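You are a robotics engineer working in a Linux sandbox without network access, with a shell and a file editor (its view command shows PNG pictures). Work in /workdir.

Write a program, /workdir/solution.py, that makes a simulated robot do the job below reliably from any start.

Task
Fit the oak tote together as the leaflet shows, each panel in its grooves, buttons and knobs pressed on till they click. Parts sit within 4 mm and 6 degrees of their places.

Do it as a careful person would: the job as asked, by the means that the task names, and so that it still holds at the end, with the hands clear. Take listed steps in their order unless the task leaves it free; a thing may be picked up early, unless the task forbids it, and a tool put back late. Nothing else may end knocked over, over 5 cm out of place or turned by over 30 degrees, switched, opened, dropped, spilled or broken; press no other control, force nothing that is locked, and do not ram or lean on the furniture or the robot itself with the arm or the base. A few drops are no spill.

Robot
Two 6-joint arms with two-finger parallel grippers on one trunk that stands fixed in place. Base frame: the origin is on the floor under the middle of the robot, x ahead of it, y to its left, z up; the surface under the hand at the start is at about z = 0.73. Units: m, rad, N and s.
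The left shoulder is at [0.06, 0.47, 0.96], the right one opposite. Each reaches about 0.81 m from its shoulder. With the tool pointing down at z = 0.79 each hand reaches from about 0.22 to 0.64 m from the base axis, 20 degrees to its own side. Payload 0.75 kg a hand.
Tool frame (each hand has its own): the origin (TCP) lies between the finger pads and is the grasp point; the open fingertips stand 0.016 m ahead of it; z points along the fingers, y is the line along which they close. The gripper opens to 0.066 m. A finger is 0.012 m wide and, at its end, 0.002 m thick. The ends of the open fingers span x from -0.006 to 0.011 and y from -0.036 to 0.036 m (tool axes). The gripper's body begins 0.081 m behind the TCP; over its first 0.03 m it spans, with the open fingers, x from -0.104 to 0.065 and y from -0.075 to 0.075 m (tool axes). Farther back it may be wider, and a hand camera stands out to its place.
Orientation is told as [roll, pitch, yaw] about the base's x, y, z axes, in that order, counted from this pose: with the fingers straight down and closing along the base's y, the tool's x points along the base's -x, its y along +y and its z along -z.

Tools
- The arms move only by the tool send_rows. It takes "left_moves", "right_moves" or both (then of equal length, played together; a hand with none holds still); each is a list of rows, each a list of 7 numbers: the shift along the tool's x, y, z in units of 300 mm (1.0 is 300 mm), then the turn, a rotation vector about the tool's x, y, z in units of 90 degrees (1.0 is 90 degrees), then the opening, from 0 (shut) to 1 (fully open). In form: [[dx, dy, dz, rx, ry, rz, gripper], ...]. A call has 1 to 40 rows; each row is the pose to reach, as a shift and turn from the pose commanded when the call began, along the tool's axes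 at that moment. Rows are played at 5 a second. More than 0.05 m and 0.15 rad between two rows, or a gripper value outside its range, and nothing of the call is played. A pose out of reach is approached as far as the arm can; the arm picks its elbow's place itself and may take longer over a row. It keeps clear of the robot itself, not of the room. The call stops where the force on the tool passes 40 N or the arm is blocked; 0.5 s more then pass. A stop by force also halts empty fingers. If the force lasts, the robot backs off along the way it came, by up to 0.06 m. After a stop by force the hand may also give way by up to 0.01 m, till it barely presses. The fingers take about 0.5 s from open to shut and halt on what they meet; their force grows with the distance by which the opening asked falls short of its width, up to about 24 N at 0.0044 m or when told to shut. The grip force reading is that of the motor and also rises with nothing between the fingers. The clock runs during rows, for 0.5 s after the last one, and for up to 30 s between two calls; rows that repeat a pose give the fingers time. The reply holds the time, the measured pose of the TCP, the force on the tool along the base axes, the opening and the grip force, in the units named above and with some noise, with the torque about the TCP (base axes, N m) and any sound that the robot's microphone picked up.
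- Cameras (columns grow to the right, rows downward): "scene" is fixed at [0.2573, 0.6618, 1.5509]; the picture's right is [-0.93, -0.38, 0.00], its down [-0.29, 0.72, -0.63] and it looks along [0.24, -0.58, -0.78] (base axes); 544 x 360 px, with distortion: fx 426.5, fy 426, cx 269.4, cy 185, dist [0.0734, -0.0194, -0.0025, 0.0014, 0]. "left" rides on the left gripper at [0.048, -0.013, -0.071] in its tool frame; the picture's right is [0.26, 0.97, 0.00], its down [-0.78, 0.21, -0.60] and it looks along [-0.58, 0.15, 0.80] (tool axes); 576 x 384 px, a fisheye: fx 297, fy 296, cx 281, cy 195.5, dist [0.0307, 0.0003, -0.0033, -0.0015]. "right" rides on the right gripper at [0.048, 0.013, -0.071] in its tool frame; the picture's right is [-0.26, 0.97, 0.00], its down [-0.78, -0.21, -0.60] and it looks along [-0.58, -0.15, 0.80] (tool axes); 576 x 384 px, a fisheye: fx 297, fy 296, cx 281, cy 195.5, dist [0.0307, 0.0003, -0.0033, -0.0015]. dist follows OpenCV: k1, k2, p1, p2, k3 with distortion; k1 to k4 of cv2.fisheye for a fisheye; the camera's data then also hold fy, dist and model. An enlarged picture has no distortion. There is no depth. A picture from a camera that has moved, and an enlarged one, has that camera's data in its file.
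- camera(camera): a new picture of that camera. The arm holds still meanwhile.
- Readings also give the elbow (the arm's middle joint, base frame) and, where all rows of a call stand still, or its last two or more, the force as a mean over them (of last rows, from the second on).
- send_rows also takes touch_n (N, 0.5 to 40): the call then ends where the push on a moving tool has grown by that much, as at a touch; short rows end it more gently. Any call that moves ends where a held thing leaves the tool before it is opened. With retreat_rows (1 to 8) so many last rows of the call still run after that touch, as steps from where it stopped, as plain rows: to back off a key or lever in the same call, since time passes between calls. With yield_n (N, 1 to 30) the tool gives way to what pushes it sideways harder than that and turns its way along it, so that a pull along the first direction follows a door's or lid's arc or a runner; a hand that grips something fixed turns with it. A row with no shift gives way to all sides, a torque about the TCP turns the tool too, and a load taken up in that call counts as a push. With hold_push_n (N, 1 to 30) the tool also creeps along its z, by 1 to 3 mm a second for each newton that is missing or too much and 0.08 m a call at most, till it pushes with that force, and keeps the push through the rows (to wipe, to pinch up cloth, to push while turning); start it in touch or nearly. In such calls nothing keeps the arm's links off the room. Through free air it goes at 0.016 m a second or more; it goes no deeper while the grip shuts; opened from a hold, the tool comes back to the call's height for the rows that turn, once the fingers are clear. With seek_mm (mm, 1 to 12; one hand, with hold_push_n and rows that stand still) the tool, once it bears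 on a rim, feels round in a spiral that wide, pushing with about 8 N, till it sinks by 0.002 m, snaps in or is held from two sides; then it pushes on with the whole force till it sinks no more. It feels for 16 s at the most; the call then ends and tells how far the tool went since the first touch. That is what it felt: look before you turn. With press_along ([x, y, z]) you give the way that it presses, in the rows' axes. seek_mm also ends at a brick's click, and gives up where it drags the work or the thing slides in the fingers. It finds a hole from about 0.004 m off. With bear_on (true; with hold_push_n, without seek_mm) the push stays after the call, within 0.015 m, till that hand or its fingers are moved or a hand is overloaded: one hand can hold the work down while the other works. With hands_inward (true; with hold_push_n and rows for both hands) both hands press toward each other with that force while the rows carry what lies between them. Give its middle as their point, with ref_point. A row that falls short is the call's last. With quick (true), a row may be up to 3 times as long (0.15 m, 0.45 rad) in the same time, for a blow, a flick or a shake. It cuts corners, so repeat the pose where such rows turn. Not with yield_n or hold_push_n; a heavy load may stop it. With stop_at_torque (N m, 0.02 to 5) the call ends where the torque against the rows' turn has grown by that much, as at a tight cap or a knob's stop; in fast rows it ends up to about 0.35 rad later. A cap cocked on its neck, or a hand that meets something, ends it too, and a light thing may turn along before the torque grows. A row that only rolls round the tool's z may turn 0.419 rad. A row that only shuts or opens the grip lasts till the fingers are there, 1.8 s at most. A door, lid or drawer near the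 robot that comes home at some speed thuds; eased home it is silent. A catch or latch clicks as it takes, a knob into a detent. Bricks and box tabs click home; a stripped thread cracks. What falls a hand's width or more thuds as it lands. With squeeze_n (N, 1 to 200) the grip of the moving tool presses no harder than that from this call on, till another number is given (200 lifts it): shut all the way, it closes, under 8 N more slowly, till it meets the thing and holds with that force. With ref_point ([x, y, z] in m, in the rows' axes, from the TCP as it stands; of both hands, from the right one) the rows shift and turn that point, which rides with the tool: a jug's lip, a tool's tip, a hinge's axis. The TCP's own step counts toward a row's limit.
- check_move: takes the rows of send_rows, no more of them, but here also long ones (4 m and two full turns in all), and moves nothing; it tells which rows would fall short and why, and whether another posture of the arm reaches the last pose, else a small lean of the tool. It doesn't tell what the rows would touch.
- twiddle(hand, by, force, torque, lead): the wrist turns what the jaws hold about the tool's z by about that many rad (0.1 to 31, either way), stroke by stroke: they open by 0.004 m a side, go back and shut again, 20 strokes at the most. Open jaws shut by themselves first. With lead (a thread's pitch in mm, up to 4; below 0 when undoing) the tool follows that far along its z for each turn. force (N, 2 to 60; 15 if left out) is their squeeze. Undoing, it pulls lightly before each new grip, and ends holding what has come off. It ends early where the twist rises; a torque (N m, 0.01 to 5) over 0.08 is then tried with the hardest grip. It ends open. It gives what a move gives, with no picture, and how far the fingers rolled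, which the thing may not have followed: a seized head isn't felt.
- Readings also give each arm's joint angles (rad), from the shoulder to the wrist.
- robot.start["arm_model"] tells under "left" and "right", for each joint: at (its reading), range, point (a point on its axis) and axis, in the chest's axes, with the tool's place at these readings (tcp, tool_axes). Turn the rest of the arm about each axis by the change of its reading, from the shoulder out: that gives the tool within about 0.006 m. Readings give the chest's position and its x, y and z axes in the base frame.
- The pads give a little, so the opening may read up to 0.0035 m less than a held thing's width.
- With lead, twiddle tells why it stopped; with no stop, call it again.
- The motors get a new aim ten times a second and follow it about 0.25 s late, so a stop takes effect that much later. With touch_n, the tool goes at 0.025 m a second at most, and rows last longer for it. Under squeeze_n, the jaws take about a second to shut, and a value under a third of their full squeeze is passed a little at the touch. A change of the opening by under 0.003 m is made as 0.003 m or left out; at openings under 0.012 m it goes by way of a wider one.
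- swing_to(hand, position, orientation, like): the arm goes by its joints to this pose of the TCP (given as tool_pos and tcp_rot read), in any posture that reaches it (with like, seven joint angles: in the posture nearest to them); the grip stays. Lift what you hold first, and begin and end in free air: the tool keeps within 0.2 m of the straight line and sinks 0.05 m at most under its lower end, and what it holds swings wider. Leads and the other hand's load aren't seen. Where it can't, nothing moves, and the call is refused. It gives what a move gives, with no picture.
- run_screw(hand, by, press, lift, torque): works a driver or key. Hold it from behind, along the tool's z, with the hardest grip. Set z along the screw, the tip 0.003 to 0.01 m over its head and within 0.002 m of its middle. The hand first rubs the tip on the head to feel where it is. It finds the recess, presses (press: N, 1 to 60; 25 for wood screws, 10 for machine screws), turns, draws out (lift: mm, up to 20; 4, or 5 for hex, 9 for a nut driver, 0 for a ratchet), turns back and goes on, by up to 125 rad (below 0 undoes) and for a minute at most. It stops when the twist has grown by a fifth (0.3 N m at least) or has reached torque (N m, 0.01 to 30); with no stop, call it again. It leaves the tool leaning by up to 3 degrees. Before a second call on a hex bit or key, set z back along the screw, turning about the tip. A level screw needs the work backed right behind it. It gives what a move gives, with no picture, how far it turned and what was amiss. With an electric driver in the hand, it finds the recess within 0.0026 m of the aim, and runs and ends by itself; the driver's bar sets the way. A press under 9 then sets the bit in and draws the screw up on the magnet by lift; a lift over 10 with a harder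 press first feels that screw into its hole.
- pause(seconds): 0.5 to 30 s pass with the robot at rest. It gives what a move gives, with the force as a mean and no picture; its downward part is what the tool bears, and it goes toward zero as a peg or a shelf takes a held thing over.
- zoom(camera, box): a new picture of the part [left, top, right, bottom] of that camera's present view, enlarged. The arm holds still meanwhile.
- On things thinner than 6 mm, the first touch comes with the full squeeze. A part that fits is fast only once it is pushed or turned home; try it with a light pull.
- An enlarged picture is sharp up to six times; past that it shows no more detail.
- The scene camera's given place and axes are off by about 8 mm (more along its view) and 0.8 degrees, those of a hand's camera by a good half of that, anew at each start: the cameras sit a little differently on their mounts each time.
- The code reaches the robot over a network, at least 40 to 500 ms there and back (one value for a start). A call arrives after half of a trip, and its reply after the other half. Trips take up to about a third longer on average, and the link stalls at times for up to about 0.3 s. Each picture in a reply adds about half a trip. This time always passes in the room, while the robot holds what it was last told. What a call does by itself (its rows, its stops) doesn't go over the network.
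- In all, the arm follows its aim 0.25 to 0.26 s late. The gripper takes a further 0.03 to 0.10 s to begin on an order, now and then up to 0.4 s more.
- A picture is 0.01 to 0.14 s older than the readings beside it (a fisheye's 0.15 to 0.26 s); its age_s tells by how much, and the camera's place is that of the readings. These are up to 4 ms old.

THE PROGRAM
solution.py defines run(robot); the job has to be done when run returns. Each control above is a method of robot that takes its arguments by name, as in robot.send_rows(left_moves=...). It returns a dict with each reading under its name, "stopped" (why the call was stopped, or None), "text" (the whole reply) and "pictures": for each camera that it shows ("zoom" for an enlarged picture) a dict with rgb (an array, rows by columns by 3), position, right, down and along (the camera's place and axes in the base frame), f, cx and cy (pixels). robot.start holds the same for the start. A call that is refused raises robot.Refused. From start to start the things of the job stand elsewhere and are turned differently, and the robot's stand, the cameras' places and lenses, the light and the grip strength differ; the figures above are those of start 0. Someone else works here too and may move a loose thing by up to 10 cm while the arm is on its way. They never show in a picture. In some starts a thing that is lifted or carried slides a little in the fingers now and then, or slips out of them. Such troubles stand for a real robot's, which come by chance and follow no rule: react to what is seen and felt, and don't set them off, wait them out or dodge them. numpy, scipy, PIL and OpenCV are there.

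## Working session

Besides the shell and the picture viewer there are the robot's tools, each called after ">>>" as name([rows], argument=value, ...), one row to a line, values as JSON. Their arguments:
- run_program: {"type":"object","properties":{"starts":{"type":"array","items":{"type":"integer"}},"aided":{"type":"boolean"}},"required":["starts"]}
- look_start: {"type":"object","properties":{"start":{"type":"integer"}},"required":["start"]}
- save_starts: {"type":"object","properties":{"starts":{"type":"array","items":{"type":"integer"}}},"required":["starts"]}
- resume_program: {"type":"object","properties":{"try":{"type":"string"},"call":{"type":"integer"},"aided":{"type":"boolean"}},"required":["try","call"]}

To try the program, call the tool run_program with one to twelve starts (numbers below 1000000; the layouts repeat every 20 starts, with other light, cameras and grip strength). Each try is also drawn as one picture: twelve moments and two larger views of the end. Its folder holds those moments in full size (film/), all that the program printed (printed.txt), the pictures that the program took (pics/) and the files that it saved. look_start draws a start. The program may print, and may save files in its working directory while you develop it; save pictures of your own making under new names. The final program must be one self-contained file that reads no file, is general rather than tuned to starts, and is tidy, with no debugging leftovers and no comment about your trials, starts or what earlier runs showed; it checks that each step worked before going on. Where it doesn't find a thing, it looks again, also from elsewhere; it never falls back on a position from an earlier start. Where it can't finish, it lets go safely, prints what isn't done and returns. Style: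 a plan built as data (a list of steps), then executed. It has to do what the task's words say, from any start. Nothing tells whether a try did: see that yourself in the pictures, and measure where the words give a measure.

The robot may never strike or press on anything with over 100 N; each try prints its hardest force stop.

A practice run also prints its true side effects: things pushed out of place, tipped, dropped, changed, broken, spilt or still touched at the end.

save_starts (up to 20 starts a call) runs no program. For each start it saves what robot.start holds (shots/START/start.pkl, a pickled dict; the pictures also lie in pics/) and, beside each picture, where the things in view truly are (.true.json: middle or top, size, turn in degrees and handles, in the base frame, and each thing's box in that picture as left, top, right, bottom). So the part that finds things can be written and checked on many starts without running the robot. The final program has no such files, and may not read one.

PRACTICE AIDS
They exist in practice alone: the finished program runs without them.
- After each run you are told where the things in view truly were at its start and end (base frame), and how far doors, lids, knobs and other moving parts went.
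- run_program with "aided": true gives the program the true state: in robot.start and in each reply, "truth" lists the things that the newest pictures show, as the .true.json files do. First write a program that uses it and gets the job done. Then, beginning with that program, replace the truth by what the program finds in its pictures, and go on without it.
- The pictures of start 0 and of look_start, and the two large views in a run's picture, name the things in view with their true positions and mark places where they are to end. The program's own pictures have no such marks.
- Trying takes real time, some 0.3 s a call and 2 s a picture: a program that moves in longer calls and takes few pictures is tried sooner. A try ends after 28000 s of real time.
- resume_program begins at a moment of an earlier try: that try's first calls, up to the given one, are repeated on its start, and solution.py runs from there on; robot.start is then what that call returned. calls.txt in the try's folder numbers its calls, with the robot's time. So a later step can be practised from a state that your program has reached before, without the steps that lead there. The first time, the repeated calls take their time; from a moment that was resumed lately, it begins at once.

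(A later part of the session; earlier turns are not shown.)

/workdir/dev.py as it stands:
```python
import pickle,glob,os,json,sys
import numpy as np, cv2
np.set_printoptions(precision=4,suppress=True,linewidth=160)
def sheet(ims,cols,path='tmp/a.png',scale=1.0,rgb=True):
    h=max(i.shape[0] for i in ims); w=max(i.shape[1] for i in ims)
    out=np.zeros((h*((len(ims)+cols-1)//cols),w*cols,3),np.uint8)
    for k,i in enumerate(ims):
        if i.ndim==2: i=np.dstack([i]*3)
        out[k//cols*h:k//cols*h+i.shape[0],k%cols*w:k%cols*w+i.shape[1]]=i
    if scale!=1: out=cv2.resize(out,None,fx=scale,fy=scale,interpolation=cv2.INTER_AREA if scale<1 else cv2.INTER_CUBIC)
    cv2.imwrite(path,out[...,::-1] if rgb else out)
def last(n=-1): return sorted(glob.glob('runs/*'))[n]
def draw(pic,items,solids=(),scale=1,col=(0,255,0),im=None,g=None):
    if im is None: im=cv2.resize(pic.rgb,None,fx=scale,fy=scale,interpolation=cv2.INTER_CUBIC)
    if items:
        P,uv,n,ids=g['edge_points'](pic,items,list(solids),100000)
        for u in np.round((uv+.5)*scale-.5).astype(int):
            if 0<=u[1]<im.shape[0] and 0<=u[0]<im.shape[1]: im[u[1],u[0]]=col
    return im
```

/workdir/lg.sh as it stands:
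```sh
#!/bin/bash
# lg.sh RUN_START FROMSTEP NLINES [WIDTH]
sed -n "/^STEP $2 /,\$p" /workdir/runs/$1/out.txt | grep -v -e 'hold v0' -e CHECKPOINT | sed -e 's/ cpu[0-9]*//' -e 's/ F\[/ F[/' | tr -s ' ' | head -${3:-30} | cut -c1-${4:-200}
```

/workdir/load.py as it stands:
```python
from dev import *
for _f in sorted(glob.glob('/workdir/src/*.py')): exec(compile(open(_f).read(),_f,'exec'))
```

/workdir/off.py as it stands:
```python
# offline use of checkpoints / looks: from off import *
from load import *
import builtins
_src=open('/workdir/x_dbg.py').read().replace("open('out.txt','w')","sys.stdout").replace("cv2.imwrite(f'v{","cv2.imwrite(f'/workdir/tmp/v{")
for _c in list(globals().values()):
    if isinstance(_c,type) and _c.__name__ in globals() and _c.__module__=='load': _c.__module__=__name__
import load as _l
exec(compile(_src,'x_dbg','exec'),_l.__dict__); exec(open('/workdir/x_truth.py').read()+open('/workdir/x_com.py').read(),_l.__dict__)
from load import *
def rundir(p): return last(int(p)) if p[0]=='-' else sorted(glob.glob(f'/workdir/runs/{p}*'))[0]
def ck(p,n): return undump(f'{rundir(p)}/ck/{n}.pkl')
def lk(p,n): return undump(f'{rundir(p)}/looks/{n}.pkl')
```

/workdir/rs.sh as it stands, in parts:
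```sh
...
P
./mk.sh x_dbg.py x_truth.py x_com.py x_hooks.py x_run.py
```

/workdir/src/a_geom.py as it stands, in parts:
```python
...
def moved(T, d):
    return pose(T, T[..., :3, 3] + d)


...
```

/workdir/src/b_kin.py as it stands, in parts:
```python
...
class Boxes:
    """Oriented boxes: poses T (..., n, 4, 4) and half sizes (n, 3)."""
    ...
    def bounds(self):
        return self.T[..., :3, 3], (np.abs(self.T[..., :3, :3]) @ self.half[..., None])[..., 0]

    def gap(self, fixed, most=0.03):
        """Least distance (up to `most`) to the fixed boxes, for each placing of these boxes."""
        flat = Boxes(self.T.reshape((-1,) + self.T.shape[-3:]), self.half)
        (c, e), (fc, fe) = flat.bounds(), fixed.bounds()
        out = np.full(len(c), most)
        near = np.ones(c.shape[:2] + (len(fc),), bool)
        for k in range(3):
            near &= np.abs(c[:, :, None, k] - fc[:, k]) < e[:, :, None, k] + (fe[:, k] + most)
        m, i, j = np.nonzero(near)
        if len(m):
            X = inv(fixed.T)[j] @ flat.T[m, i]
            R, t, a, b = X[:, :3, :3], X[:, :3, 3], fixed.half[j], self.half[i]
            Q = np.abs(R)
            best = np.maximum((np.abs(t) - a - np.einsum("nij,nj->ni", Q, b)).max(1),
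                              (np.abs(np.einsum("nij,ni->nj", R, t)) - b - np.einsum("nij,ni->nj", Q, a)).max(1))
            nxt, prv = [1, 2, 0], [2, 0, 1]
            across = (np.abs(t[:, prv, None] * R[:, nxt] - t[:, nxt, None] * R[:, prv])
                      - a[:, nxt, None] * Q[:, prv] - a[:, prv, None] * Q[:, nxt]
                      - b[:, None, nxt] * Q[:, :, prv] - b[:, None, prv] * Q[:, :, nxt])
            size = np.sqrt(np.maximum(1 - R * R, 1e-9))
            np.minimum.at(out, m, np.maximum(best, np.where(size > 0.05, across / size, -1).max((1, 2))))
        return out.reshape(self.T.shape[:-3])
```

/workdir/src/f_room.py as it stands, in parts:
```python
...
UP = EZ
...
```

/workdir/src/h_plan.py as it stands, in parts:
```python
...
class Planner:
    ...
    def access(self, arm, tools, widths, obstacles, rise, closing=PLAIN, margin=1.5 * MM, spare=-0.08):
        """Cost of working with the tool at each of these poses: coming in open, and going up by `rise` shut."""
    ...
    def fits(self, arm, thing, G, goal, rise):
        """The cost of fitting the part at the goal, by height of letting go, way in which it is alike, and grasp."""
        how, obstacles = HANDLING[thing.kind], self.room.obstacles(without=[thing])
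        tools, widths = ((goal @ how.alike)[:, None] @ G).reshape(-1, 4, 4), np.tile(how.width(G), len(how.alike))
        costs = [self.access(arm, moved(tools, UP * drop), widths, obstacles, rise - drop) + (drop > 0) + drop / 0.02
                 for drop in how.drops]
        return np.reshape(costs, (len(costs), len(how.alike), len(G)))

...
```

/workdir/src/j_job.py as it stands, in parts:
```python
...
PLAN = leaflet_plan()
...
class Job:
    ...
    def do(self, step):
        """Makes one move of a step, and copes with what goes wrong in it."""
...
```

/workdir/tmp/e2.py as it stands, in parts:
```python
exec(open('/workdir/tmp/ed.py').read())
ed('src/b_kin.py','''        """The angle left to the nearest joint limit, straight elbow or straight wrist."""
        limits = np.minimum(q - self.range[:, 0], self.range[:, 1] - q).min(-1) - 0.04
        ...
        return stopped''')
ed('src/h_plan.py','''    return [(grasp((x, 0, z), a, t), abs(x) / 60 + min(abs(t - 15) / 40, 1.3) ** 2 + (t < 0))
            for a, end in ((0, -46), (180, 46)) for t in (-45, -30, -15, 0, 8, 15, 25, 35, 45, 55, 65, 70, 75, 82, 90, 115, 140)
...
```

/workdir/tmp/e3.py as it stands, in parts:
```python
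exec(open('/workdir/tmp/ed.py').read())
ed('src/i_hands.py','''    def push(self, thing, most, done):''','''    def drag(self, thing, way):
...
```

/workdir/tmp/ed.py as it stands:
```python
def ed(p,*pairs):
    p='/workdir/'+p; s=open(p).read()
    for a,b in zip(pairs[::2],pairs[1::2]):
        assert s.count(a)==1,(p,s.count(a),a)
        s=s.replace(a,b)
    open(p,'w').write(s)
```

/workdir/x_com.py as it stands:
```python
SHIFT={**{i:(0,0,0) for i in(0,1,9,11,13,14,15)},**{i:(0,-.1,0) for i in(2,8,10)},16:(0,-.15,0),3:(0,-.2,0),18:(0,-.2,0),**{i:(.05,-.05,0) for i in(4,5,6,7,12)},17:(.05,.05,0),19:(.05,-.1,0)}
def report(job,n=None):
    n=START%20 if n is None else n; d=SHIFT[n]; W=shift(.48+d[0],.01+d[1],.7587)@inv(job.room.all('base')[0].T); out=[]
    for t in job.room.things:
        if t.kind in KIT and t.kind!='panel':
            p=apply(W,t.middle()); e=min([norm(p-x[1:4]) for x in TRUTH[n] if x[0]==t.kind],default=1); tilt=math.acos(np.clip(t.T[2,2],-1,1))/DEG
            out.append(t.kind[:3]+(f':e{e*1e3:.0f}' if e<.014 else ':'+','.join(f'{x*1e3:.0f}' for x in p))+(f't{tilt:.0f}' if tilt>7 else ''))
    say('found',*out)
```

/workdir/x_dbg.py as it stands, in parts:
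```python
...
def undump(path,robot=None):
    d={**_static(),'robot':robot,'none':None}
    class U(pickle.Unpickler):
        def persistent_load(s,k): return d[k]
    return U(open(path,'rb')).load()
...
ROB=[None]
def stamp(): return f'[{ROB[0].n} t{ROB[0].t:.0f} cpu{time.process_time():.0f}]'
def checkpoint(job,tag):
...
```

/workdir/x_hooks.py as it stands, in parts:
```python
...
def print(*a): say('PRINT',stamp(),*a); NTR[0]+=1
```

>>> run_program(starts=[72,79,60,61,62,64,65,48,49,56])

```text
start 72: the program ran to its end; ended at 2069 s after 925 calls; force stops 0; side effects: tt button3 is still touched; picture: runs/032_start72/film.png
truly, at the start (base frame, m): corner post middle [0.414, 0.394, 0.748], turned 11.0 degrees; corner post middle [0.452, 0.329, 0.752], turned 142.0 degrees; corner post middle [0.636, -0.028, 0.787], turned 1.0 degrees; corner post middle [0.638, 0.178, 0.787], turned 129.0 degrees; tall post middle [0.57, 0.175, 0.835], turned -90.0 degrees; tall post middle [0.57, 0.241, 0.835], turned -90.0 degrees; ply panel middle [0.385, -0.28, 0.778], turned -90.0 degrees; ply panel middle [0.431, -0.28, 0.778], turned -90.0 degrees; ply panel middle [0.477, -0.28, 0.778], turned -90.0 degrees; ply panel middle [0.523, -0.28, 0.778], turned -90.0 degrees; ply panel middle [0.569, -0.28, 0.778], turned -90.0 degrees; ply panel middle [0.615, -0.28, 0.778], turned -90.0 degrees; carrying bar middle [0.415, 0.066, 0.749], turned -82.0 degrees; red button middle [0.677, 0.238, 0.748], turned -3.0 degrees; red button middle [0.317, 0.063, 0.744], turned 27.0 degrees; red button middle [0.484, 0.28, 0.748], turned -4.0 degrees
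truly, at the end (base frame, m): corner post middle [0.474, 0.075, 0.791], turned -89.0 degrees; corner post middle [0.474, -0.157, 0.791], turned -1.0 degrees; corner post middle [0.59, -0.157, 0.791], turned 90.0 degrees; corner post middle [0.59, 0.075, 0.791], turned 180.0 degrees; tall post middle [0.59, -0.041, 0.835], turned 90.0 degrees; tall post middle [0.474, -0.041, 0.835], turned -90.0 degrees; ply panel middle [0.532, -0.158, 0.794], turned 0.0 degrees; ply panel middle [0.532, 0.075, 0.794], turned 0.0 degrees; ply panel middle [0.474, 0.017, 0.794], turned -90.0 degrees; ply panel middle [0.59, 0.017, 0.794], turned -90.0 degrees; ply panel middle [0.589, -0.099, 0.794], turned -90.0 degrees; ply panel middle [0.474, -0.099, 0.794], turned -90.0 degrees; carrying bar middle [0.415, 0.066, 0.749], turned -82.0 degrees; red button middle [0.677, 0.238, 0.748], turned -3.0 degrees; red button middle [0.59, 0.075, 0.84], turned 172.0 degrees; red button middle [0.484, 0.28, 0.748], turned -4.0 degrees
EXC [925 t2048 cpu365] [8]  {step.name} failed too often")
<run_path>.Trouble: the far right button failed too often

start 79: the program ran to its end; ended at 2326 s after 1177 calls; force stops 0; side effects: none; picture: runs/032_start79/film.png
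truly, at the start (base frame, m): corner post middle [0.633, 0.285, 0.787], turned -86.0 degrees; corner post middle [0.331, -0.032, 0.787], turned -175.0 degrees; corner post middle [0.657, 0.138, 0.787], turned 110.0 degrees; corner post middle [0.618, 0.084, 0.787], turned -143.0 degrees; tall post middle [0.57, 0.125, 0.835], turned -90.0 degrees; tall post middle [0.57, 0.191, 0.835], turned -90.0 degrees; ply panel middle [0.385, -0.33, 0.778], turned -90.0 degrees; ply panel middle [0.431, -0.33, 0.778], turned -90.0 degrees; ply panel middle [0.477, -0.33, 0.778], turned -90.0 degrees; ply panel middle [0.523, -0.33, 0.778], turned -90.0 degrees; ply panel middle [0.569, -0.33, 0.778], turned -90.0 degrees; ply panel middle [0.615, -0.33, 0.778], turned -90.0 degrees; carrying bar middle [0.321, 0.132, 0.747], turned 100.0 degrees; red button middle [0.481, 0.321, 0.744], turned 108.0 degrees; red button middle [0.663, 0.209, 0.748], turned 14.0 degrees; red button middle [0.416, 0.269, 0.748], turned 97.0 degrees
truly, at the end (base frame, m): corner post middle [0.589, -0.207, 0.791], turned 91.0 degrees; corner post middle [0.473, -0.207, 0.791], turned -1.0 degrees; corner post middle [0.473, 0.025, 0.791], turned -89.0 degrees; tall post middle [0.473, -0.091, 0.835], turned -90.0 degrees; tall post middle [0.588, -0.091, 0.835], turned 91.0 degrees; ply panel middle [0.53, -0.207, 0.794], turned 0.0 degrees; ply panel middle [0.472, -0.149, 0.794], turned -90.0 degrees; ply panel middle [0.589, -0.032, 0.794], turned 90.0 degrees; ply panel middle [0.589, -0.149, 0.794], turned -90.0 degrees; carrying bar middle [0.53, -0.091, 0.909], turned 0.0 degrees; red button middle [0.589, 0.025, 0.84], turned -23.0 degrees; red button middle [0.473, -0.207, 0.84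], turned -153.0 degrees; red button middle [0.473, 0.025, 0.84], turned -122.0 degrees; red button middle [0.589, -0.207, 0.84], turned -100.0 degrees; walnut knob middle [0.472, -0.091, 0.932], turned 25.0 degrees; folded grey t-shirt middle [0.509, 0.546, 0.759], turned -89.0 degrees
DONE [1177 t2326 cpu342] [1]

start 60: the program ran to its end; ended at 2302 s after 1011 calls; force stops 0; side effects: none; picture: runs/032_start60/film.png
truly, at the start (base frame, m): corner post middle [0.591, 0.397, 0.787], turned -169.0 degrees; corner post middle [0.593, 0.229, 0.787], turned 108.0 degrees; corner post middle [0.356, 0.16, 0.787], turned -177.0 degrees; corner post middle [0.533, 0.177, 0.787], turned -68.0 degrees; tall post middle [0.52, 0.225, 0.835], turned -90.0 degrees; tall post middle [0.52, 0.291, 0.835], turned -90.0 degrees; ply panel middle [0.335, -0.23, 0.778], turned -90.0 degrees; ply panel middle [0.381, -0.23, 0.778], turned -90.0 degrees; ply panel middle [0.427, -0.23, 0.778], turned -90.0 degrees; ply panel middle [0.473, -0.23, 0.778], turned -90.0 degrees; ply panel middle [0.519, -0.23, 0.778], turned -90.0 degrees; ply panel middle [0.565, -0.23, 0.778], turned -90.0 degrees; carrying bar middle [0.307, -0.034, 0.749], turned 59.0 degrees; red button middle [0.274, 0.323, 0.746], turned -153.0 degrees; red button middle [0.631, 0.167, 0.748], turned -100.0 degrees; red button middle [0.379, 0.342, 0.748], turned -111.0 degrees
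truly, at the end (base frame, m): corner post middle [0.421, 0.126, 0.791], turned -90.0 degrees; corner post middle [0.422, -0.106, 0.791], turned 0.0 degrees; corner post middle [0.537, -0.106, 0.791], turned 91.0 degrees; corner post middle [0.537, 0.126, 0.791], turned 180.0 degrees; tall post middle [0.421, 0.01, 0.835], turned -90.0 degrees; tall post middle [0.537, 0.01, 0.835], turned -90.0 degrees; ply panel middle [0.537, -0.048, 0.794], turned -90.0 degrees; ply panel middle [0.421, -0.048, 0.794], turned 90.0 degrees; ply panel middle [0.421, 0.068, 0.794], turned -90.0 degrees; ply panel middle [0.537, 0.069, 0.794], turned -90.0 degrees; ply panel middle [0.479, -0.107, 0.794], turned 0.0 degrees; ply panel middle [0.479, 0.126, 0.794], turned -180.0 degrees; carrying bar middle [0.479, 0.01, 0.909], turned 180.0 degrees; red button middle [0.422, -0.106, 0.84], turned -11.0 degrees; red button middle [0.421, 0.126, 0.84], turned 172.0 degrees; red button middle [0.537, -0.106, 0.84], turned 46.0 degrees
DONE [1011 t2302 cpu346] [0]

start 61: the program ran to its end; ended at 2204 s after 1171 calls; force stops 0; side effects: none; picture: runs/032_start61/film.png
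truly, at the start (base frame, m): corner post middle [0.571, 0.217, 0.787], turned -99.0 degrees; corner post middle [0.44, 0.457, 0.754], turned 147.0 degrees; corner post middle [0.629, 0.241, 0.787], turned -39.0 degrees; corner post middle [0.271, 0.362, 0.778], turned -56.0 degrees; tall post middle [0.52, 0.225, 0.835], turned -90.0 degrees; tall post middle [0.52, 0.291, 0.835], turned -90.0 degrees; ply panel middle [0.335, -0.23, 0.778], turned -90.0 degrees; ply panel middle [0.381, -0.23, 0.778], turned -90.0 degrees; ply panel middle [0.427, -0.23, 0.778], turned -90.0 degrees; ply panel middle [0.473, -0.23, 0.778], turned -90.0 degrees; ply panel middle [0.519, -0.23, 0.778], turned -90.0 degrees; ply panel middle [0.565, -0.23, 0.778], turned -90.0 degrees; carrying bar middle [0.342, -0.07, 0.749], turned 112.0 degrees; red button middle [0.409, 0.186, 0.748], turned -28.0 degrees; red button middle [0.303, 0.288, 0.748], turned 88.0 degrees; red button middle [0.605, 0.359, 0.748], turned 87.0 degrees
truly, at the end (base frame, m): corner post middle [0.538, 0.125, 0.791], turned -180.0 degrees; corner post middle [0.538, -0.107, 0.791], turned 90.0 degrees; corner post middle [0.422, 0.125, 0.791], turned -90.0 degrees; corner post middle [0.422, -0.107, 0.791], turned 0.0 degrees; tall post middle [0.422, 0.009, 0.835], turned -90.0 degrees; tall post middle [0.538, 0.009, 0.835], turned -90.0 degrees; ply panel middle [0.538, -0.05, 0.794], turned 90.0 degrees; ply panel middle [0.423, 0.066, 0.794], turned -90.0 degrees; ply panel middle [0.539, 0.066, 0.794], turned -90.0 degrees; ply panel middle [0.481, 0.125, 0.794], turned -180.0 degrees; ply panel middle [0.48, -0.108, 0.794], turned 0.0 degrees; ply panel middle [0.422, -0.05, 0.794], turned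 -90.0 degrees; carrying bar middle [0.48, 0.008, 0.909], turned -180.0 degrees; red button middle [0.538, 0.125, 0.84], turned 18.0 degrees; red button middle [0.538, -0.107, 0.84], turned -97.0 degrees; red button middle [0.422, -0.107, 0.84], turned 86.0 degrees
DONE [1171 t2204 cpu373] [1]

start 62: the program did not end by itself; ended at 1790 s after 787 calls; force stops 0; side effects: none; picture: runs/032_start62/film.png
truly, at the start (base frame, m): corner post middle [0.307, -0.138, 0.787], turned -28.0 degrees; corner post middle [0.296, 0.326, 0.778], turned 145.0 degrees; corner post middle [0.495, 0.357, 0.752], turned 83.0 degrees; corner post middle [0.306, -0.029, 0.787], turned -6.0 degrees; tall post middle [0.52, 0.125, 0.835], turned -90.0 degrees; tall post middle [0.52, 0.191, 0.835], turned -90.0 degrees; ply panel middle [0.335, -0.33, 0.778], turned -90.0 degrees; ply panel middle [0.381, -0.33, 0.778], turned -90.0 degrees; ply panel middle [0.427, -0.33, 0.778], turned -90.0 degrees; ply panel middle [0.473, -0.33, 0.778], turned -90.0 degrees; ply panel middle [0.519, -0.33, 0.778], turned -90.0 degrees; ply panel middle [0.565, -0.33, 0.778], turned -90.0 degrees; carrying bar middle [0.289, -0.303, 0.749], turned -92.0 degrees; red button middle [0.303, 0.134, 0.748], turned 31.0 degrees; red button middle [0.545, 0.078, 0.748], turned -7.0 degrees; red button middle [0.353, 0.307, 0.748], turned -178.0 degrees
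truly, at the end (base frame, m): corner post middle [0.422, 0.026, 0.791], turned -92.0 degrees; corner post middle [0.538, 0.026, 0.791], turned 180.0 degrees; corner post middle [0.422, -0.206, 0.791], turned 0.0 degrees; corner post middle [0.538, -0.206, 0.791], turned 91.0 degrees; tall post middle [0.422, -0.09, 0.835], turned -90.0 degrees; tall post middle [0.538, -0.09, 0.835], turned -90.0 degrees; ply panel middle [0.48, -0.207, 0.794], turned 0.0 degrees; ply panel middle [0.48, 0.026, 0.794], turned 0.0 degrees; ply panel middle [0.422, -0.149, 0.794], turned 90.0 degrees; ply panel middle [0.538, -0.032, 0.794], turned -90.0 degrees; ply panel middle [0.538, -0.149, 0.794], turned 90.0 degrees; ply panel middle [0.422, -0.033, 0.794], turned -90.0 degrees; carrying bar middle [0.289, -0.303, 0.749], turned -92.0 degrees; red button middle [0.303, 0.134, 0.748], turned 31.0 degrees; red button middle [0.538, 0.026, 0.84], turned 24.0 degrees; red button middle [0.422, 0.026, 0.84], turned -134.0 degrees

start 64: the program ran to its end; ended at 1989 s after 1010 calls; force stops 0; side effects: none; picture: runs/032_start64/film.png
truly, at the start (base frame, m): corner post middle [0.317, 0.307, 0.778], turned 13.0 degrees; corner post middle [0.501, 0.375, 0.778], turned -146.0 degrees; corner post middle [0.361, 0.107, 0.787], turned -21.0 degrees; corner post middle [0.32, 0.185, 0.778], turned -156.0 degrees; tall post middle [0.57, 0.175, 0.835], turned -90.0 degrees; tall post middle [0.57, 0.241, 0.835], turned -90.0 degrees; ply panel middle [0.385, -0.28, 0.778], turned -90.0 degrees; ply panel middle [0.431, -0.28, 0.778], turned -90.0 degrees; ply panel middle [0.477, -0.28, 0.778], turned -90.0 degrees; ply panel middle [0.523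, -0.28, 0.778], turned -90.0 degrees; ply panel middle [0.569, -0.28, 0.778], turned -90.0 degrees; ply panel middle [0.615, -0.28, 0.778], turned -90.0 degrees; carrying bar middle [0.363, -0.087, 0.749], turned -72.0 degrees; red button middle [0.638, 0.379, 0.739], turned 179.0 degrees; red button middle [0.64, 0.148, 0.748], turned 150.0 degrees; red button middle [0.664, 0.228, 0.748], turned -21.0 degrees
truly, at the end (base frame, m): corner post middle [0.472, -0.156, 0.791], turned 0.0 degrees; corner post middle [0.588, 0.076, 0.791], turned -179.0 degrees; corner post middle [0.588, -0.156, 0.791], turned 91.0 degrees; corner post middle [0.472, 0.076, 0.791], turned -90.0 degrees; tall post middle [0.588, -0.04, 0.835], turned 88.0 degrees; tall post middle [0.472, -0.04, 0.835], turned -91.0 degrees; ply panel middle [0.471, -0.099, 0.794], turned 90.0 degrees; ply panel middle [0.472, 0.019, 0.794], turned -89.0 degrees; ply panel middle [0.587, -0.098, 0.794], turned -90.0 degrees; ply panel middle [0.588, 0.017, 0.794], turned -90.0 degrees; ply panel middle [0.529, 0.076, 0.794], turned -1.0 degrees; ply panel middle [0.529, -0.157, 0.794], turned 180.0 degrees; carrying bar middle [0.529, -0.04, 0.909], turned 0.0 degrees; red button middle [0.472, 0.076, 0.84], turned -122.0 degrees; red button middle [0.588, -0.156, 0.84], turned 28.0 degrees; red button middle [0.472, -0.156, 0.84], turned 8.0 degrees
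DONE [1010 t1989 cpu320] [0]

start 65: the program ran to its end; ended at 2105 s after 1059 calls; force stops 0; side effects: none; picture: runs/032_start65/film.png
truly, at the start (base frame, m): corner post middle [0.589, 0.283, 0.787], turned 93.0 degrees; corner post middle [0.565, 0.34, 0.787], turned -167.0 degrees; corner post middle [0.517, 0.345, 0.787], turned -104.0 degrees; corner post middle [0.314, 0.216, 0.778], turned 100.0 degrees; tall post middle [0.57, 0.175, 0.835], turned -90.0 degrees; tall post middle [0.57, 0.241, 0.835], turned -90.0 degrees; ply panel middle [0.385, -0.28, 0.778], turned -90.0 degrees; ply panel middle [0.431, -0.28, 0.778], turned -90.0 degrees; ply panel middle [0.477, -0.28, 0.778], turned -90.0 degrees; ply panel middle [0.523, -0.28, 0.778], turned -90.0 degrees; ply panel middle [0.569, -0.28, 0.778], turned -90.0 degrees; ply panel middle [0.615, -0.28, 0.778], turned -90.0 degrees; carrying bar middle [0.371, -0.023, 0.749], turned 39.0 degrees; red button middle [0.318, 0.313, 0.744], turned -145.0 degrees; red button middle [0.44, 0.377, 0.739], turned -118.0 degrees; red button middle [0.346, 0.379, 0.739], turned -165.0 degrees
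truly, at the end (base frame, m): corner post middle [0.589, -0.156, 0.791], turned 89.0 degrees; corner post middle [0.472, -0.156, 0.791], turned 1.0 degrees; corner post middle [0.472, 0.076, 0.791], turned -89.0 degrees; corner post middle [0.588, 0.076, 0.791], turned 179.0 degrees; tall post middle [0.589, -0.04, 0.835], turned 91.0 degrees; tall post middle [0.473, -0.04, 0.835], turned -90.0 degrees; ply panel middle [0.472, -0.099, 0.794], turned 90.0 degrees; ply panel middle [0.473, 0.018, 0.794], turned -90.0 degrees; ply panel middle [0.588, 0.018, 0.794], turned -89.0 degrees; ply panel middle [0.589, -0.098, 0.794], turned -90.0 degrees; ply panel middle [0.53, 0.076, 0.794], turned -1.0 degrees; ply panel middle [0.531, -0.156, 0.794], turned -180.0 degrees; carrying bar middle [0.53, -0.04, 0.909], turned 0.0 degrees; red button middle [0.588, 0.076, 0.84], turned -29.0 degrees; red button middle [0.472, 0.076, 0.84], turned 19.0 degrees; red button middle [0.472, -0.156, 0.84], turned -127.0 degrees
DONE [1059 t2105 cpu366] [1]

start 48: the program ran to its end; ended at 2070 s after 1013 calls; force stops 0; side effects: none; picture: runs/032_start48/film.png
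truly, at the start (base frame, m): corner post middle [0.629, 0.278, 0.787], turned -24.0 degrees; corner post middle [0.31, 0.328, 0.778], turned -103.0 degrees; corner post middle [0.324, 0.024, 0.787], turned -139.0 degrees; corner post middle [0.607, -0.048, 0.787], turned 32.0 degrees; tall post middle [0.52, 0.125, 0.835], turned -90.0 degrees; tall post middle [0.52, 0.191, 0.835], turned -90.0 degrees; ply panel middle [0.335, -0.33, 0.778], turned -90.0 degrees; ply panel middle [0.381, -0.33, 0.778], turned -90.0 degrees; ply panel middle [0.427, -0.33, 0.778], turned -90.0 degrees; ply panel middle [0.473, -0.33, 0.778], turned -90.0 degrees; ply panel middle [0.519, -0.33, 0.778], turned -90.0 degrees; ply panel middle [0.565, -0.33, 0.778], turned -90.0 degrees; carrying bar middle [0.344, -0.152, 0.749], turned 70.0 degrees; red button middle [0.623, 0.202, 0.748], turned 133.0 degrees; red button middle [0.415, 0.077, 0.748], turned 177.0 degrees; red button middle [0.618, 0.056, 0.748], turned -110.0 degrees
truly, at the end (base frame, m): corner post middle [0.422, -0.206, 0.791], turned -1.0 degrees; corner post middle [0.538, 0.026, 0.791], turned -179.0 degrees; corner post middle [0.422, 0.026, 0.791], turned -89.0 degrees; corner post middle [0.538, -0.206, 0.791], turned 91.0 degrees; tall post middle [0.422, -0.09, 0.835], turned -90.0 degrees; tall post middle [0.538, -0.09, 0.835], turned -90.0 degrees; ply panel middle [0.537, -0.149, 0.794], turned 90.0 degrees; ply panel middle [0.538, -0.033, 0.794], turned -90.0 degrees; ply panel middle [0.479, -0.207, 0.794], turned 0.0 degrees; ply panel middle [0.422, -0.149, 0.794], turned 90.0 degrees; ply panel middle [0.479, 0.026, 0.794], turned 180.0 degrees; carrying bar middle [0.479, -0.09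, 0.909], turned -180.0 degrees; red button middle [0.538, 0.026, 0.84], turned 148.0 degrees; red button middle [0.422, -0.206, 0.84], turned 15.0 degrees; red button middle [0.538, -0.206, 0.84], turned -170.0 degrees; red button middle [0.422, 0.026, 0.84], turned -158.0 degrees
DONE [1013 t2070 cpu388] [1]

start 49: the program ran to its end; ended at 1914 s after 1016 calls; force stops 0; side effects: none; picture: runs/032_start49/film.png
truly, at the start (base frame, m): corner post middle [0.572, 0.402, 0.787], turned -74.0 degrees; corner post middle [0.637, 0.265, 0.787], turned 155.0 degrees; corner post middle [0.294, 0.423, 0.778], turned -4.0 degrees; corner post middle [0.58, 0.29, 0.787], turned -45.0 degrees; tall post middle [0.52, 0.225, 0.835], turned -90.0 degrees; tall post middle [0.52, 0.291, 0.835], turned -90.0 degrees; ply panel middle [0.335, -0.23, 0.778], turned -90.0 degrees; ply panel middle [0.381, -0.23, 0.778], turned -90.0 degrees; ply panel middle [0.427, -0.23, 0.778], turned -90.0 degrees; ply panel middle [0.473, -0.23, 0.778], turned -90.0 degrees; ply panel middle [0.519, -0.23, 0.778], turned -90.0 degrees; ply panel middle [0.565, -0.23, 0.778], turned -90.0 degrees; carrying bar middle [0.349, -0.08, 0.749], turned 80.0 degrees; red button middle [0.288, 0.336, 0.748], turned -148.0 degrees; red button middle [0.476, 0.364, 0.748], turned 139.0 degrees; red button middle [0.309, 0.12, 0.748], turned 169.0 degrees
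truly, at the end (base frame, m): corner post middle [0.422, 0.126, 0.791], turned -90.0 degrees; corner post middle [0.422, -0.107, 0.791], turned -1.0 degrees; corner post middle [0.538, 0.125, 0.791], turned -179.0 degrees; corner post middle [0.538, -0.107, 0.791], turned 88.0 degrees; tall post middle [0.422, 0.009, 0.835], turned -91.0 degrees; tall post middle [0.538, 0.009, 0.835], turned -90.0 degrees; ply panel middle [0.48, -0.106, 0.794], turned 0.0 degrees; ply panel middle [0.48, 0.126, 0.794], turned -1.0 degrees; ply panel middle [0.538, 0.067, 0.794], turned -90.0 degrees; ply panel middle [0.538, -0.049, 0.794], turned -90.0 degrees; ply panel middle [0.422, -0.049, 0.794], turned -90.0 degrees; ply panel middle [0.422, 0.068, 0.794], turned -90.0 degrees; carrying bar middle [0.479, 0.009, 0.909], turned 0.0 degrees; red button middle [0.422, -0.107, 0.84], turned -88.0 degrees; red button middle [0.422, 0.126, 0.84], turned 154.0 degrees; red button middle [0.538, -0.107, 0.84], turned 169.0 degrees
DONE [1016 t1914 cpu321] [0]

start 56: the program did not end by itself; ended at 1270 s after 626 calls; force stops 0; side effects: none; picture: runs/032_start56/film.png
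truly, at the start (base frame, m): corner post middle [0.551, 0.249, 0.787], turned 60.0 degrees; corner post middle [0.453, 0.234, 0.752], turned -179.0 degrees; corner post middle [0.288, 0.181, 0.787], turned 74.0 degrees; corner post middle [0.446, 0.009, 0.767], turned 90.0 degrees; tall post middle [0.52, 0.075, 0.835], turned -90.0 degrees; tall post middle [0.52, 0.141, 0.835], turned -90.0 degrees; ply panel middle [0.335, -0.38, 0.778], turned -90.0 degrees; ply panel middle [0.381, -0.38, 0.778], turned -90.0 degrees; ply panel middle [0.427, -0.38, 0.778], turned -90.0 degrees; ply panel middle [0.473, -0.38, 0.778], turned -90.0 degrees; ply panel middle [0.519, -0.38, 0.778], turned -90.0 degrees; ply panel middle [0.565, -0.38, 0.778], turned -90.0 degrees; carrying bar middle [0.358, -0.14, 0.749], turned -92.0 degrees; red button middle [0.649, 0.082, 0.745], turned 75.0 degrees; red button middle [0.603, 0.027, 0.748], turned -180.0 degrees; red button middle [0.593, 0.138, 0.748], turned -150.0 degrees
truly, at the end (base frame, m): corner post middle [0.422, -0.024, 0.791], turned -90.0 degrees; corner post middle [0.422, -0.256, 0.791], turned -2.0 degrees; corner post middle [0.538, -0.256, 0.791], turned 90.0 degrees; corner post middle [0.538, -0.024, 0.791], turned -180.0 degrees; tall post middle [0.538, -0.14, 0.835], turned -90.0 degrees; tall post middle [0.422, -0.14, 0.835], turned -91.0 degrees; ply panel middle [0.422, -0.199, 0.794], turned 91.0 degrees; ply panel middle [0.479, -0.025, 0.794], turned 0.0 degrees; ply panel middle [0.481, -0.257, 0.794], turned 0.0 degrees; ply panel middle [0.538, -0.083, 0.794], turned -90.0 degrees; ply panel middle [0.538, -0.198, 0.794], turned 90.0 degrees; ply panel middle [0.422, -0.083, 0.794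], turned -89.0 degrees; carrying bar middle [0.358, -0.14, 0.749], turned -92.0 degrees; red button middle [0.649, 0.082, 0.744], turned 74.0 degrees; red button middle [0.603, 0.027, 0.748], turned -180.0 degrees; red button middle [0.593, 0.138, 0.748], turned -150.0 degrees
```

```bash
cd /workdir; for s in 62 56; do echo == $s; tail -4 runs/032_start$s/out.txt | tr -s ' ' | cut -c1-200; tail -3 runs/032_start$s/calls.txt; cat runs/032_start$s/printed.txt | tail -5; ls -la --time-style=full-iso runs/032_start$s | tail -8 | cut -c25-; done; grep -E "PRINT|searched|DRAG" runs/032_start*/out.txt | cut -c6-220; free -m; dmesg 2>/dev/null | tail -5
```

```text
== 62
[785 t1788 cpu291] CHECKPOINT near left button
[787 t1788 cpu292] measure [ 0.6 0.2 1.1 -0.6 0.2 0.3] 0.57 v[210, 211] clicked
STEP 15 near right button [787 t1788 cpu292]
[787 t1788 cpu292] CHECKPOINT near right button
785 1788.2 s send_rows
786 1788.6 s zoom
787 1789.2 s zoom
t   44584 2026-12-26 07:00:41.161851827 +0000 v204.jpg
t   62739 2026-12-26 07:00:41.283727459 +0000 v205.jpg
t   42104 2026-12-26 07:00:45.088089816 +0000 v206.jpg
t   55767 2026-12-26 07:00:45.143146495 +0000 v207.jpg
t   41015 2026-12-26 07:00:54.135400925 +0000 v208.jpg
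t   54579 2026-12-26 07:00:54.282441444 +0000 v209.jpg
t   38757 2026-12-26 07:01:03.979400483 +0000 v210.jpg
t   53140 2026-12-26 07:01:03.990200576 +0000 v211.jpg
== 56
[624 t1269 cpu305] CHECKPOINT far left button
[626 t1269 cpu305] measure [-0.2 -0.1 1.2 0. -1.3 -0.3] 0.54 v[171, 172] clicked
STEP 13 far right button [626 t1269 cpu305]
[626 t1269 cpu305] CHECKPOINT far right button
624 1269.3 s send_rows
625 1269.4 s zoom
626 1269.5 s zoom
t   73874 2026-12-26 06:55:51.433105721 +0000 v165.jpg
t   74897 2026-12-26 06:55:51.481087475 +0000 v166.jpg
t   66881 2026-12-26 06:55:55.877711036 +0000 v167.jpg
t   72875 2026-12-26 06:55:55.979414314 +0000 v168.jpg
t   62331 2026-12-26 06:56:10.032616863 +0000 v169.jpg
t   71289 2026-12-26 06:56:10.139413679 +0000 v170.jpg
t   63402 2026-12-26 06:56:22.007972627 +0000 v171.jpg
t   68309 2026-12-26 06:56:22.013603517 +0000 v172.jpg
032_start48/out.txt:PRINT [489 t1075 cpu231] near left panel: the panel has slipped in the fingers
032_start56/out.txt:[100 t280 cpu148] searched {'corner post': 1} found [('corner post', array([440.,   7., 766.]), 63)]
032_start61/out.txt:PRINT [826 t1562 cpu299] far right button: the button is not where it was seen
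032_start61/out.txt:[836 t1589 cpu301] searched {'button': 1} found [('button', array([395., 173., 749.]), 1)]
032_start65/out.txt:PRINT [802 t1635 cpu303] near right button: the button is not where it was seen
032_start65/out.txt:[811 t1653 cpu305] searched {'button': 1} found [('button', array([402., 429., 738.]), 1)]
032_start72/out.txt:PRINT [917 t2048 cpu345] far right button: the button has slipped in the fingers
032_start72/out.txt:PRINT [919 t2048 cpu353] far right button: no grasp brings the button to its place
032_start72/out.txt:PRINT [921 t2048 cpu357] far right button: no grasp brings the button to its place
032_start72/out.txt:PRINT [923 t2048 cpu359] far right button: no grasp brings the button to its place
032_start72/out.txt:PRINT [925 t2048 cpu363] far right button: no grasp brings the button to its place
032_start72/out.txt:PRINT [925 t2048 cpu363] far right button: no grasp brings the button to its place
032_start72/out.txt:PRINT [925 t2048 cpu364] far right button: no grasp brings the button to its place
032_start72/out.txt:PRINT [925 t2048 cpu365] far right button: no grasp brings the button to its place
032_start79/out.txt:PRINT [887 t1776 cpu290] near left button: the button has slipped in the fingers
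               total        used        free      shared  buff/cache   available
Mem:            3984         415        2689          13        1136        3569
Swap:              0           0           0
```

```bash
cd /workdir && export OMP_NUM_THREADS=1 OPENBLAS_NUM_THREADS=1 && cat > tmp/w.py <<'E'
import sys; sys.path.insert(0,'/workdir')
from off import *
import resource,time,tracemalloc
class Stop(Exception): pass
def stop(*a): raise Stop
Job.start_on=stop
big=[0,None]
old=Boxes.gap
def gap(s,f,most=0.03):
    tracemalloc.reset_peak(); a=tracemalloc.get_traced_memory()[0]; r=old(s,f,most); p=tracemalloc.get_traced_memory()[1]-a
    if p>big[0]: big[:]=p,(s.T.shape,f.T.shape,most,sys._getframe(1).f_code.co_name,sys._getframe(2).f_code.co_name)
    return r
Boxes.gap=gap
tracemalloc.start()
for f,k in (('032_start62/ck/787',15),('032_start56/ck/626',13)):
    job=undump(f'runs/{f}.pkl'); t=time.process_time(); print('rss0',resource.getrusage(0).ru_maxrss/1e3)
    try: job.do(PLAN[k])
    except Stop: pass
    print(f,time.process_time()-t,resource.getrusage(0).ru_maxrss/1e3,big); big[0]=0
E
python tmp/w.py; cat /sys/fs/cgroup/memory.max /sys/fs/cgroup/memory.events /sys/fs/cgroup/memory.peak 2>/dev/null; ulimit -a | grep -i -E "mem|cpu"
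```

```text
rss0 94.192
032_start62/ck/787 3.7854466570000005 563.396 [430217296, ((6, 3696, 16, 4, 4), (66, 4, 4), 0.012, 'access', 'fits')]
rss0 563.396
032_start56/ck/626 6.407201801 563.396 [368758096, ((6, 3168, 16, 4, 4), (66, 4, 4), 0.012, 'access', 'fits')]
max locked memory           (kbytes, -l) 8192
max memory size             (kbytes, -m) unlimited
cpu time                   (seconds, -t) unlimited
virtual memory              (kbytes, -v) unlimited
```

```bash
cd /workdir && export OMP_NUM_THREADS=1 OPENBLAS_NUM_THREADS=1 && python - <<'E'
exec(open('/workdir/tmp/ed.py').read())
ed('src/b_kin.py',
'''        (c, e), (fc, fe) = flat.bounds(), fixed.bounds()
''','''        if len(flat.T) > 500:
            lots = np.array_split(flat.T, 1 + len(flat.T) // 500)
            return np.concatenate([Boxes(T, self.half).gap(fixed, most) for T in lots]).reshape(self.T.shape[:-3])
        (c, e), (fc, fe) = flat.bounds(), fixed.bounds()
''')
ed('src/h_plan.py',
'''        costs = [self.access(arm, moved(tools, UP * drop), widths, obstacles, rise - drop) + (drop > 0) + drop / 0.02
                 for drop in how.drops]
''','''        _, distinct, same = np.unique(tools.reshape(-1, 16).round(5), axis=0, return_index=True, return_inverse=True)
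        costs = [self.access(arm, moved(tools[distinct], UP * drop), widths[distinct], obstacles, rise - drop)[same.ravel()]
                 + (drop > 0) + drop / 0.02 for drop in how.drops]
''')
ed('x_dbg.py',"cpu{time.process_time():.0f}]'","cpu{time.process_time():.0f} m{__import__('resource').getrusage(0).ru_maxrss//1000}]'")
E
python tmp/w.py; ./lg.sh 032_start72 13 40 210; sed -n '/^STEP 14 /,$p' runs/032_start79/out.txt | grep -B8 -A8 PRINT | tr -s ' ' | cut -c1-200
```

```text
rss0 94.108
032_start62/ck/787 2.827593918 114.96 [17600784, ((345, 15, 4, 4), (30, 4, 4), 0.012, 'passes_from', 'passed')]
rss0 114.96
032_start56/ck/626 4.958081405 120.912 [20852404, ((401, 15, 4, 4), (30, 4, 4), 0.012, 'passes_from', 'passed')]
STEP 13 far right button [894 t1981]
[900 t2000] sight button [-1.7 0.1 0.5] 4deg tilt 21 0.60 v[263, 264, 265]
[900 t2000] pick right button [309. 161. 736.] p[ 0. 0. 12.] az-90 t30 [ 0. 18.] ^ room 0.12
 see v266 [ 0.4 0. 0.1 -1.3 0.7 -1.2] 0.78/18
 shut [-1.1 0.3 0.6 0.1 0.1 0.1] F[-5.1, -14.3, 3.1] gap 50.8
 hold v267 own [-0.3 -0.2 3.3 0.5 -4.8 -0.2] 0.28/2 0.34/3 gap 30.1
[908 t2018] fit right p[-1. -0. 20.] az16 t25 drop 0 room 0.46
 look v[268, 269] miss [-4.5 -3.6 36.6] rot [-2.5 4.3 0.6] sc [56 52 44] tote [ 1.4 0.5 -0. ] F[0.3, 2.0, 3.5] gap 30.1
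 look v[270, 271] miss [-7. -2.6 14.9] rot [-19.6 77.5 1.5] sc [55 50 30] tote [-0.4 -0. -0.1] F[1.7, 0.4, 3.6] gap 30.1
PRINT [917 t2048] far right button: the button has slipped in the fingers
 hold v272 own [-1.2 -0.6 1.9 0.6 2.4 0.3] 0.30/3 0.33/4 gap 30.1
 hold v273 side SLIP [-12.5 -0. -25.2 0.1 0.2 0.3] 0.25/1 0.46/2 gap 30.1
PRINT [919 t2048] far right button: no grasp brings the button to its place
 hold v274 own SLIP [12.3 -1. 27. -0. 2.7 -0.3] 0.09/-4 0.36/5 gap 30.1
 hold v275 side [-0.7 -0. -0.1 0.1 0.1 0.2] 0.43/2 0.47/2 gap 30.1
PRINT [921 t2048] far right button: no grasp brings the button to its place
 hold v276 own SLIP [13.1 -1. 27.5 0.1 3.7 -0.5] 0.09/-4 0.34/4 gap 30.1
 hold v277 side [0.1 0. 0. 0.1 0.3 0.2] 0.47/2 0.49/2 gap 30.1
PRINT [923 t2048] far right button: no grasp brings the button to its place
 hold v278 own SLIP [12.9 -0.8 26.8 0. 1.5 -0.1] 0.09/-4 0.33/4 gap 30.1
 hold v279 side [-0. 0. 0.2 0.1 -0. 0.1] 0.48/2 0.46/2 gap 30.1
PRINT [925 t2048] far right button: no grasp brings the button to its place
PRINT [925 t2048] far right button: no grasp brings the button to its place
PRINT [925 t2048] far right button: no grasp brings the button to its place
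PRINT [925 t2048] far right button: no grasp brings the button to its place
Traceback (most recent call last):
 File "solution.py", line 2821, in run
 while todo(): job.do(todo()[0])
 ~~~~~~^^^^^^^^^^^
 File "solution.py", line 2693, in <lambda>
 old=getattr(cls,name); setattr(cls,name,lambda *a,**k:f(old,*a,**k))
 ~^^^^^^^^^^^^
 File "solution.py", line 2795, in _
 LASTSTEP[0]=step; checkpoint(s,step.name); return old(s,step)
 ~~~^^^^^^^^
 File "solution.py", line 2607, in do
 raise Trouble(f"the {step.name} failed too often")
<run_path>.Trouble: the far right button failed too often

[866 t1735 cpu283] fit left p[ 0. -0. 10.] az-45 t11 drop 0 room 0.26
 hold v0 both [-0.3 -0. 0.7 -0.5 -0.7 0.2] 0.62/15 0.63/16 gap 30.7
 look v[245, 246] miss [ 3.3 0.9 35.3] rot [ 0.2 -1.2 -0.4] sc [51 52 86] tote [-0.9 -2.2 0.8] F[-1.3, 1.2, 1.5] gap 30.7
 look v[247, 248] miss [ 0.9 -1.2 12. ] rot [-0. -0.4 0.4] sc [51 57 78] tote [-0.2 -0.1 0.4] F[1.4, -1.3, 3.0] gap 30.7
 edged 7 [ 0.8 -0.5 2.6] [ 0.8 -0.5 2.6 -0.6 0. 0.5] F[4.1, -2.9, 1.2] gap 30.7
 plunged 2 [ 0.4 0.8 -4.8] F[0.2, -2.8, 3.0] gap 30.3
 hold v0 both SLIP [-0.6 -0.1 -0.1 0.1 9.5 -0.4] 0.32/4 0.47/9 gap 30.3
 look v[249, 250] miss [-0.3 0.1 -4.7] rot [6.6 8.1 0.7] sc [53 58 62] tote [ 0. 0.6 -0.3] F[0.2, -2.8, 3.0] gap 30.3
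PRINT [887 t1776 cpu290] near left button: the button has slipped in the fingers
[887 t1776 cpu290] CHECKPOINT near left button
 hold v251 own [ 0.3 0. -0.8 0.6 -0.4 -0.2] 0.68/11 0.67/11 gap 30.3
 hold v252 side [-0.3 0.2 -0.7 0.5 -1.2 -0.2] 0.77/7 0.78/7 gap 30.3
[889 t1776 cpu293] fit left p[-0. 0. 10.] az-43 t20 drop 0 room 0.40
 hold v0 both [-0.2 -0. 0.5 -0.1 -0.5 0.1] 0.71/18 0.71/18 gap 30.3
 look v[253, 254] miss [ 1.2 -0.5 31.6] rot [-0.6 -0.3 0.1] sc [50 56 77] tote [ 0.1 -0.4 0.7] F[1.8, -1.4, 3.2] gap 30.3
 look v[255, 256] miss [ 0.2 -0.4 9. ] rot [-0.2 0.1 0. ] sc [51 53 72] tote [-0. 0.3 0.6] F[-2.0, 3.0, 3.4] gap 30.3
 edged 4 [-0.1 -0.1 2.3] [-0.1 -0.1 2.3 -0.2 -0.1 0. ] F[2.8, -2.0, 2.7] gap 30.3
```

```bash
cd /workdir && cat vs2.py; python vs2.py 4 0.7 032_start72:266,267,268,269,270,271,272,273
```

```text
# vs2.py cols scale run:n,n,n run:n ...
from dev import *
ims=[cv2.imread(f'{glob.glob("runs/"+a.split(":")[0])[0]}/v{int(n):03d}.jpg') for a in sys.argv[3:] for n in a.split(':')[1].split(',')]
sheet(ims,int(sys.argv[1]),scale=float(sys.argv[2]),rgb=False)
```

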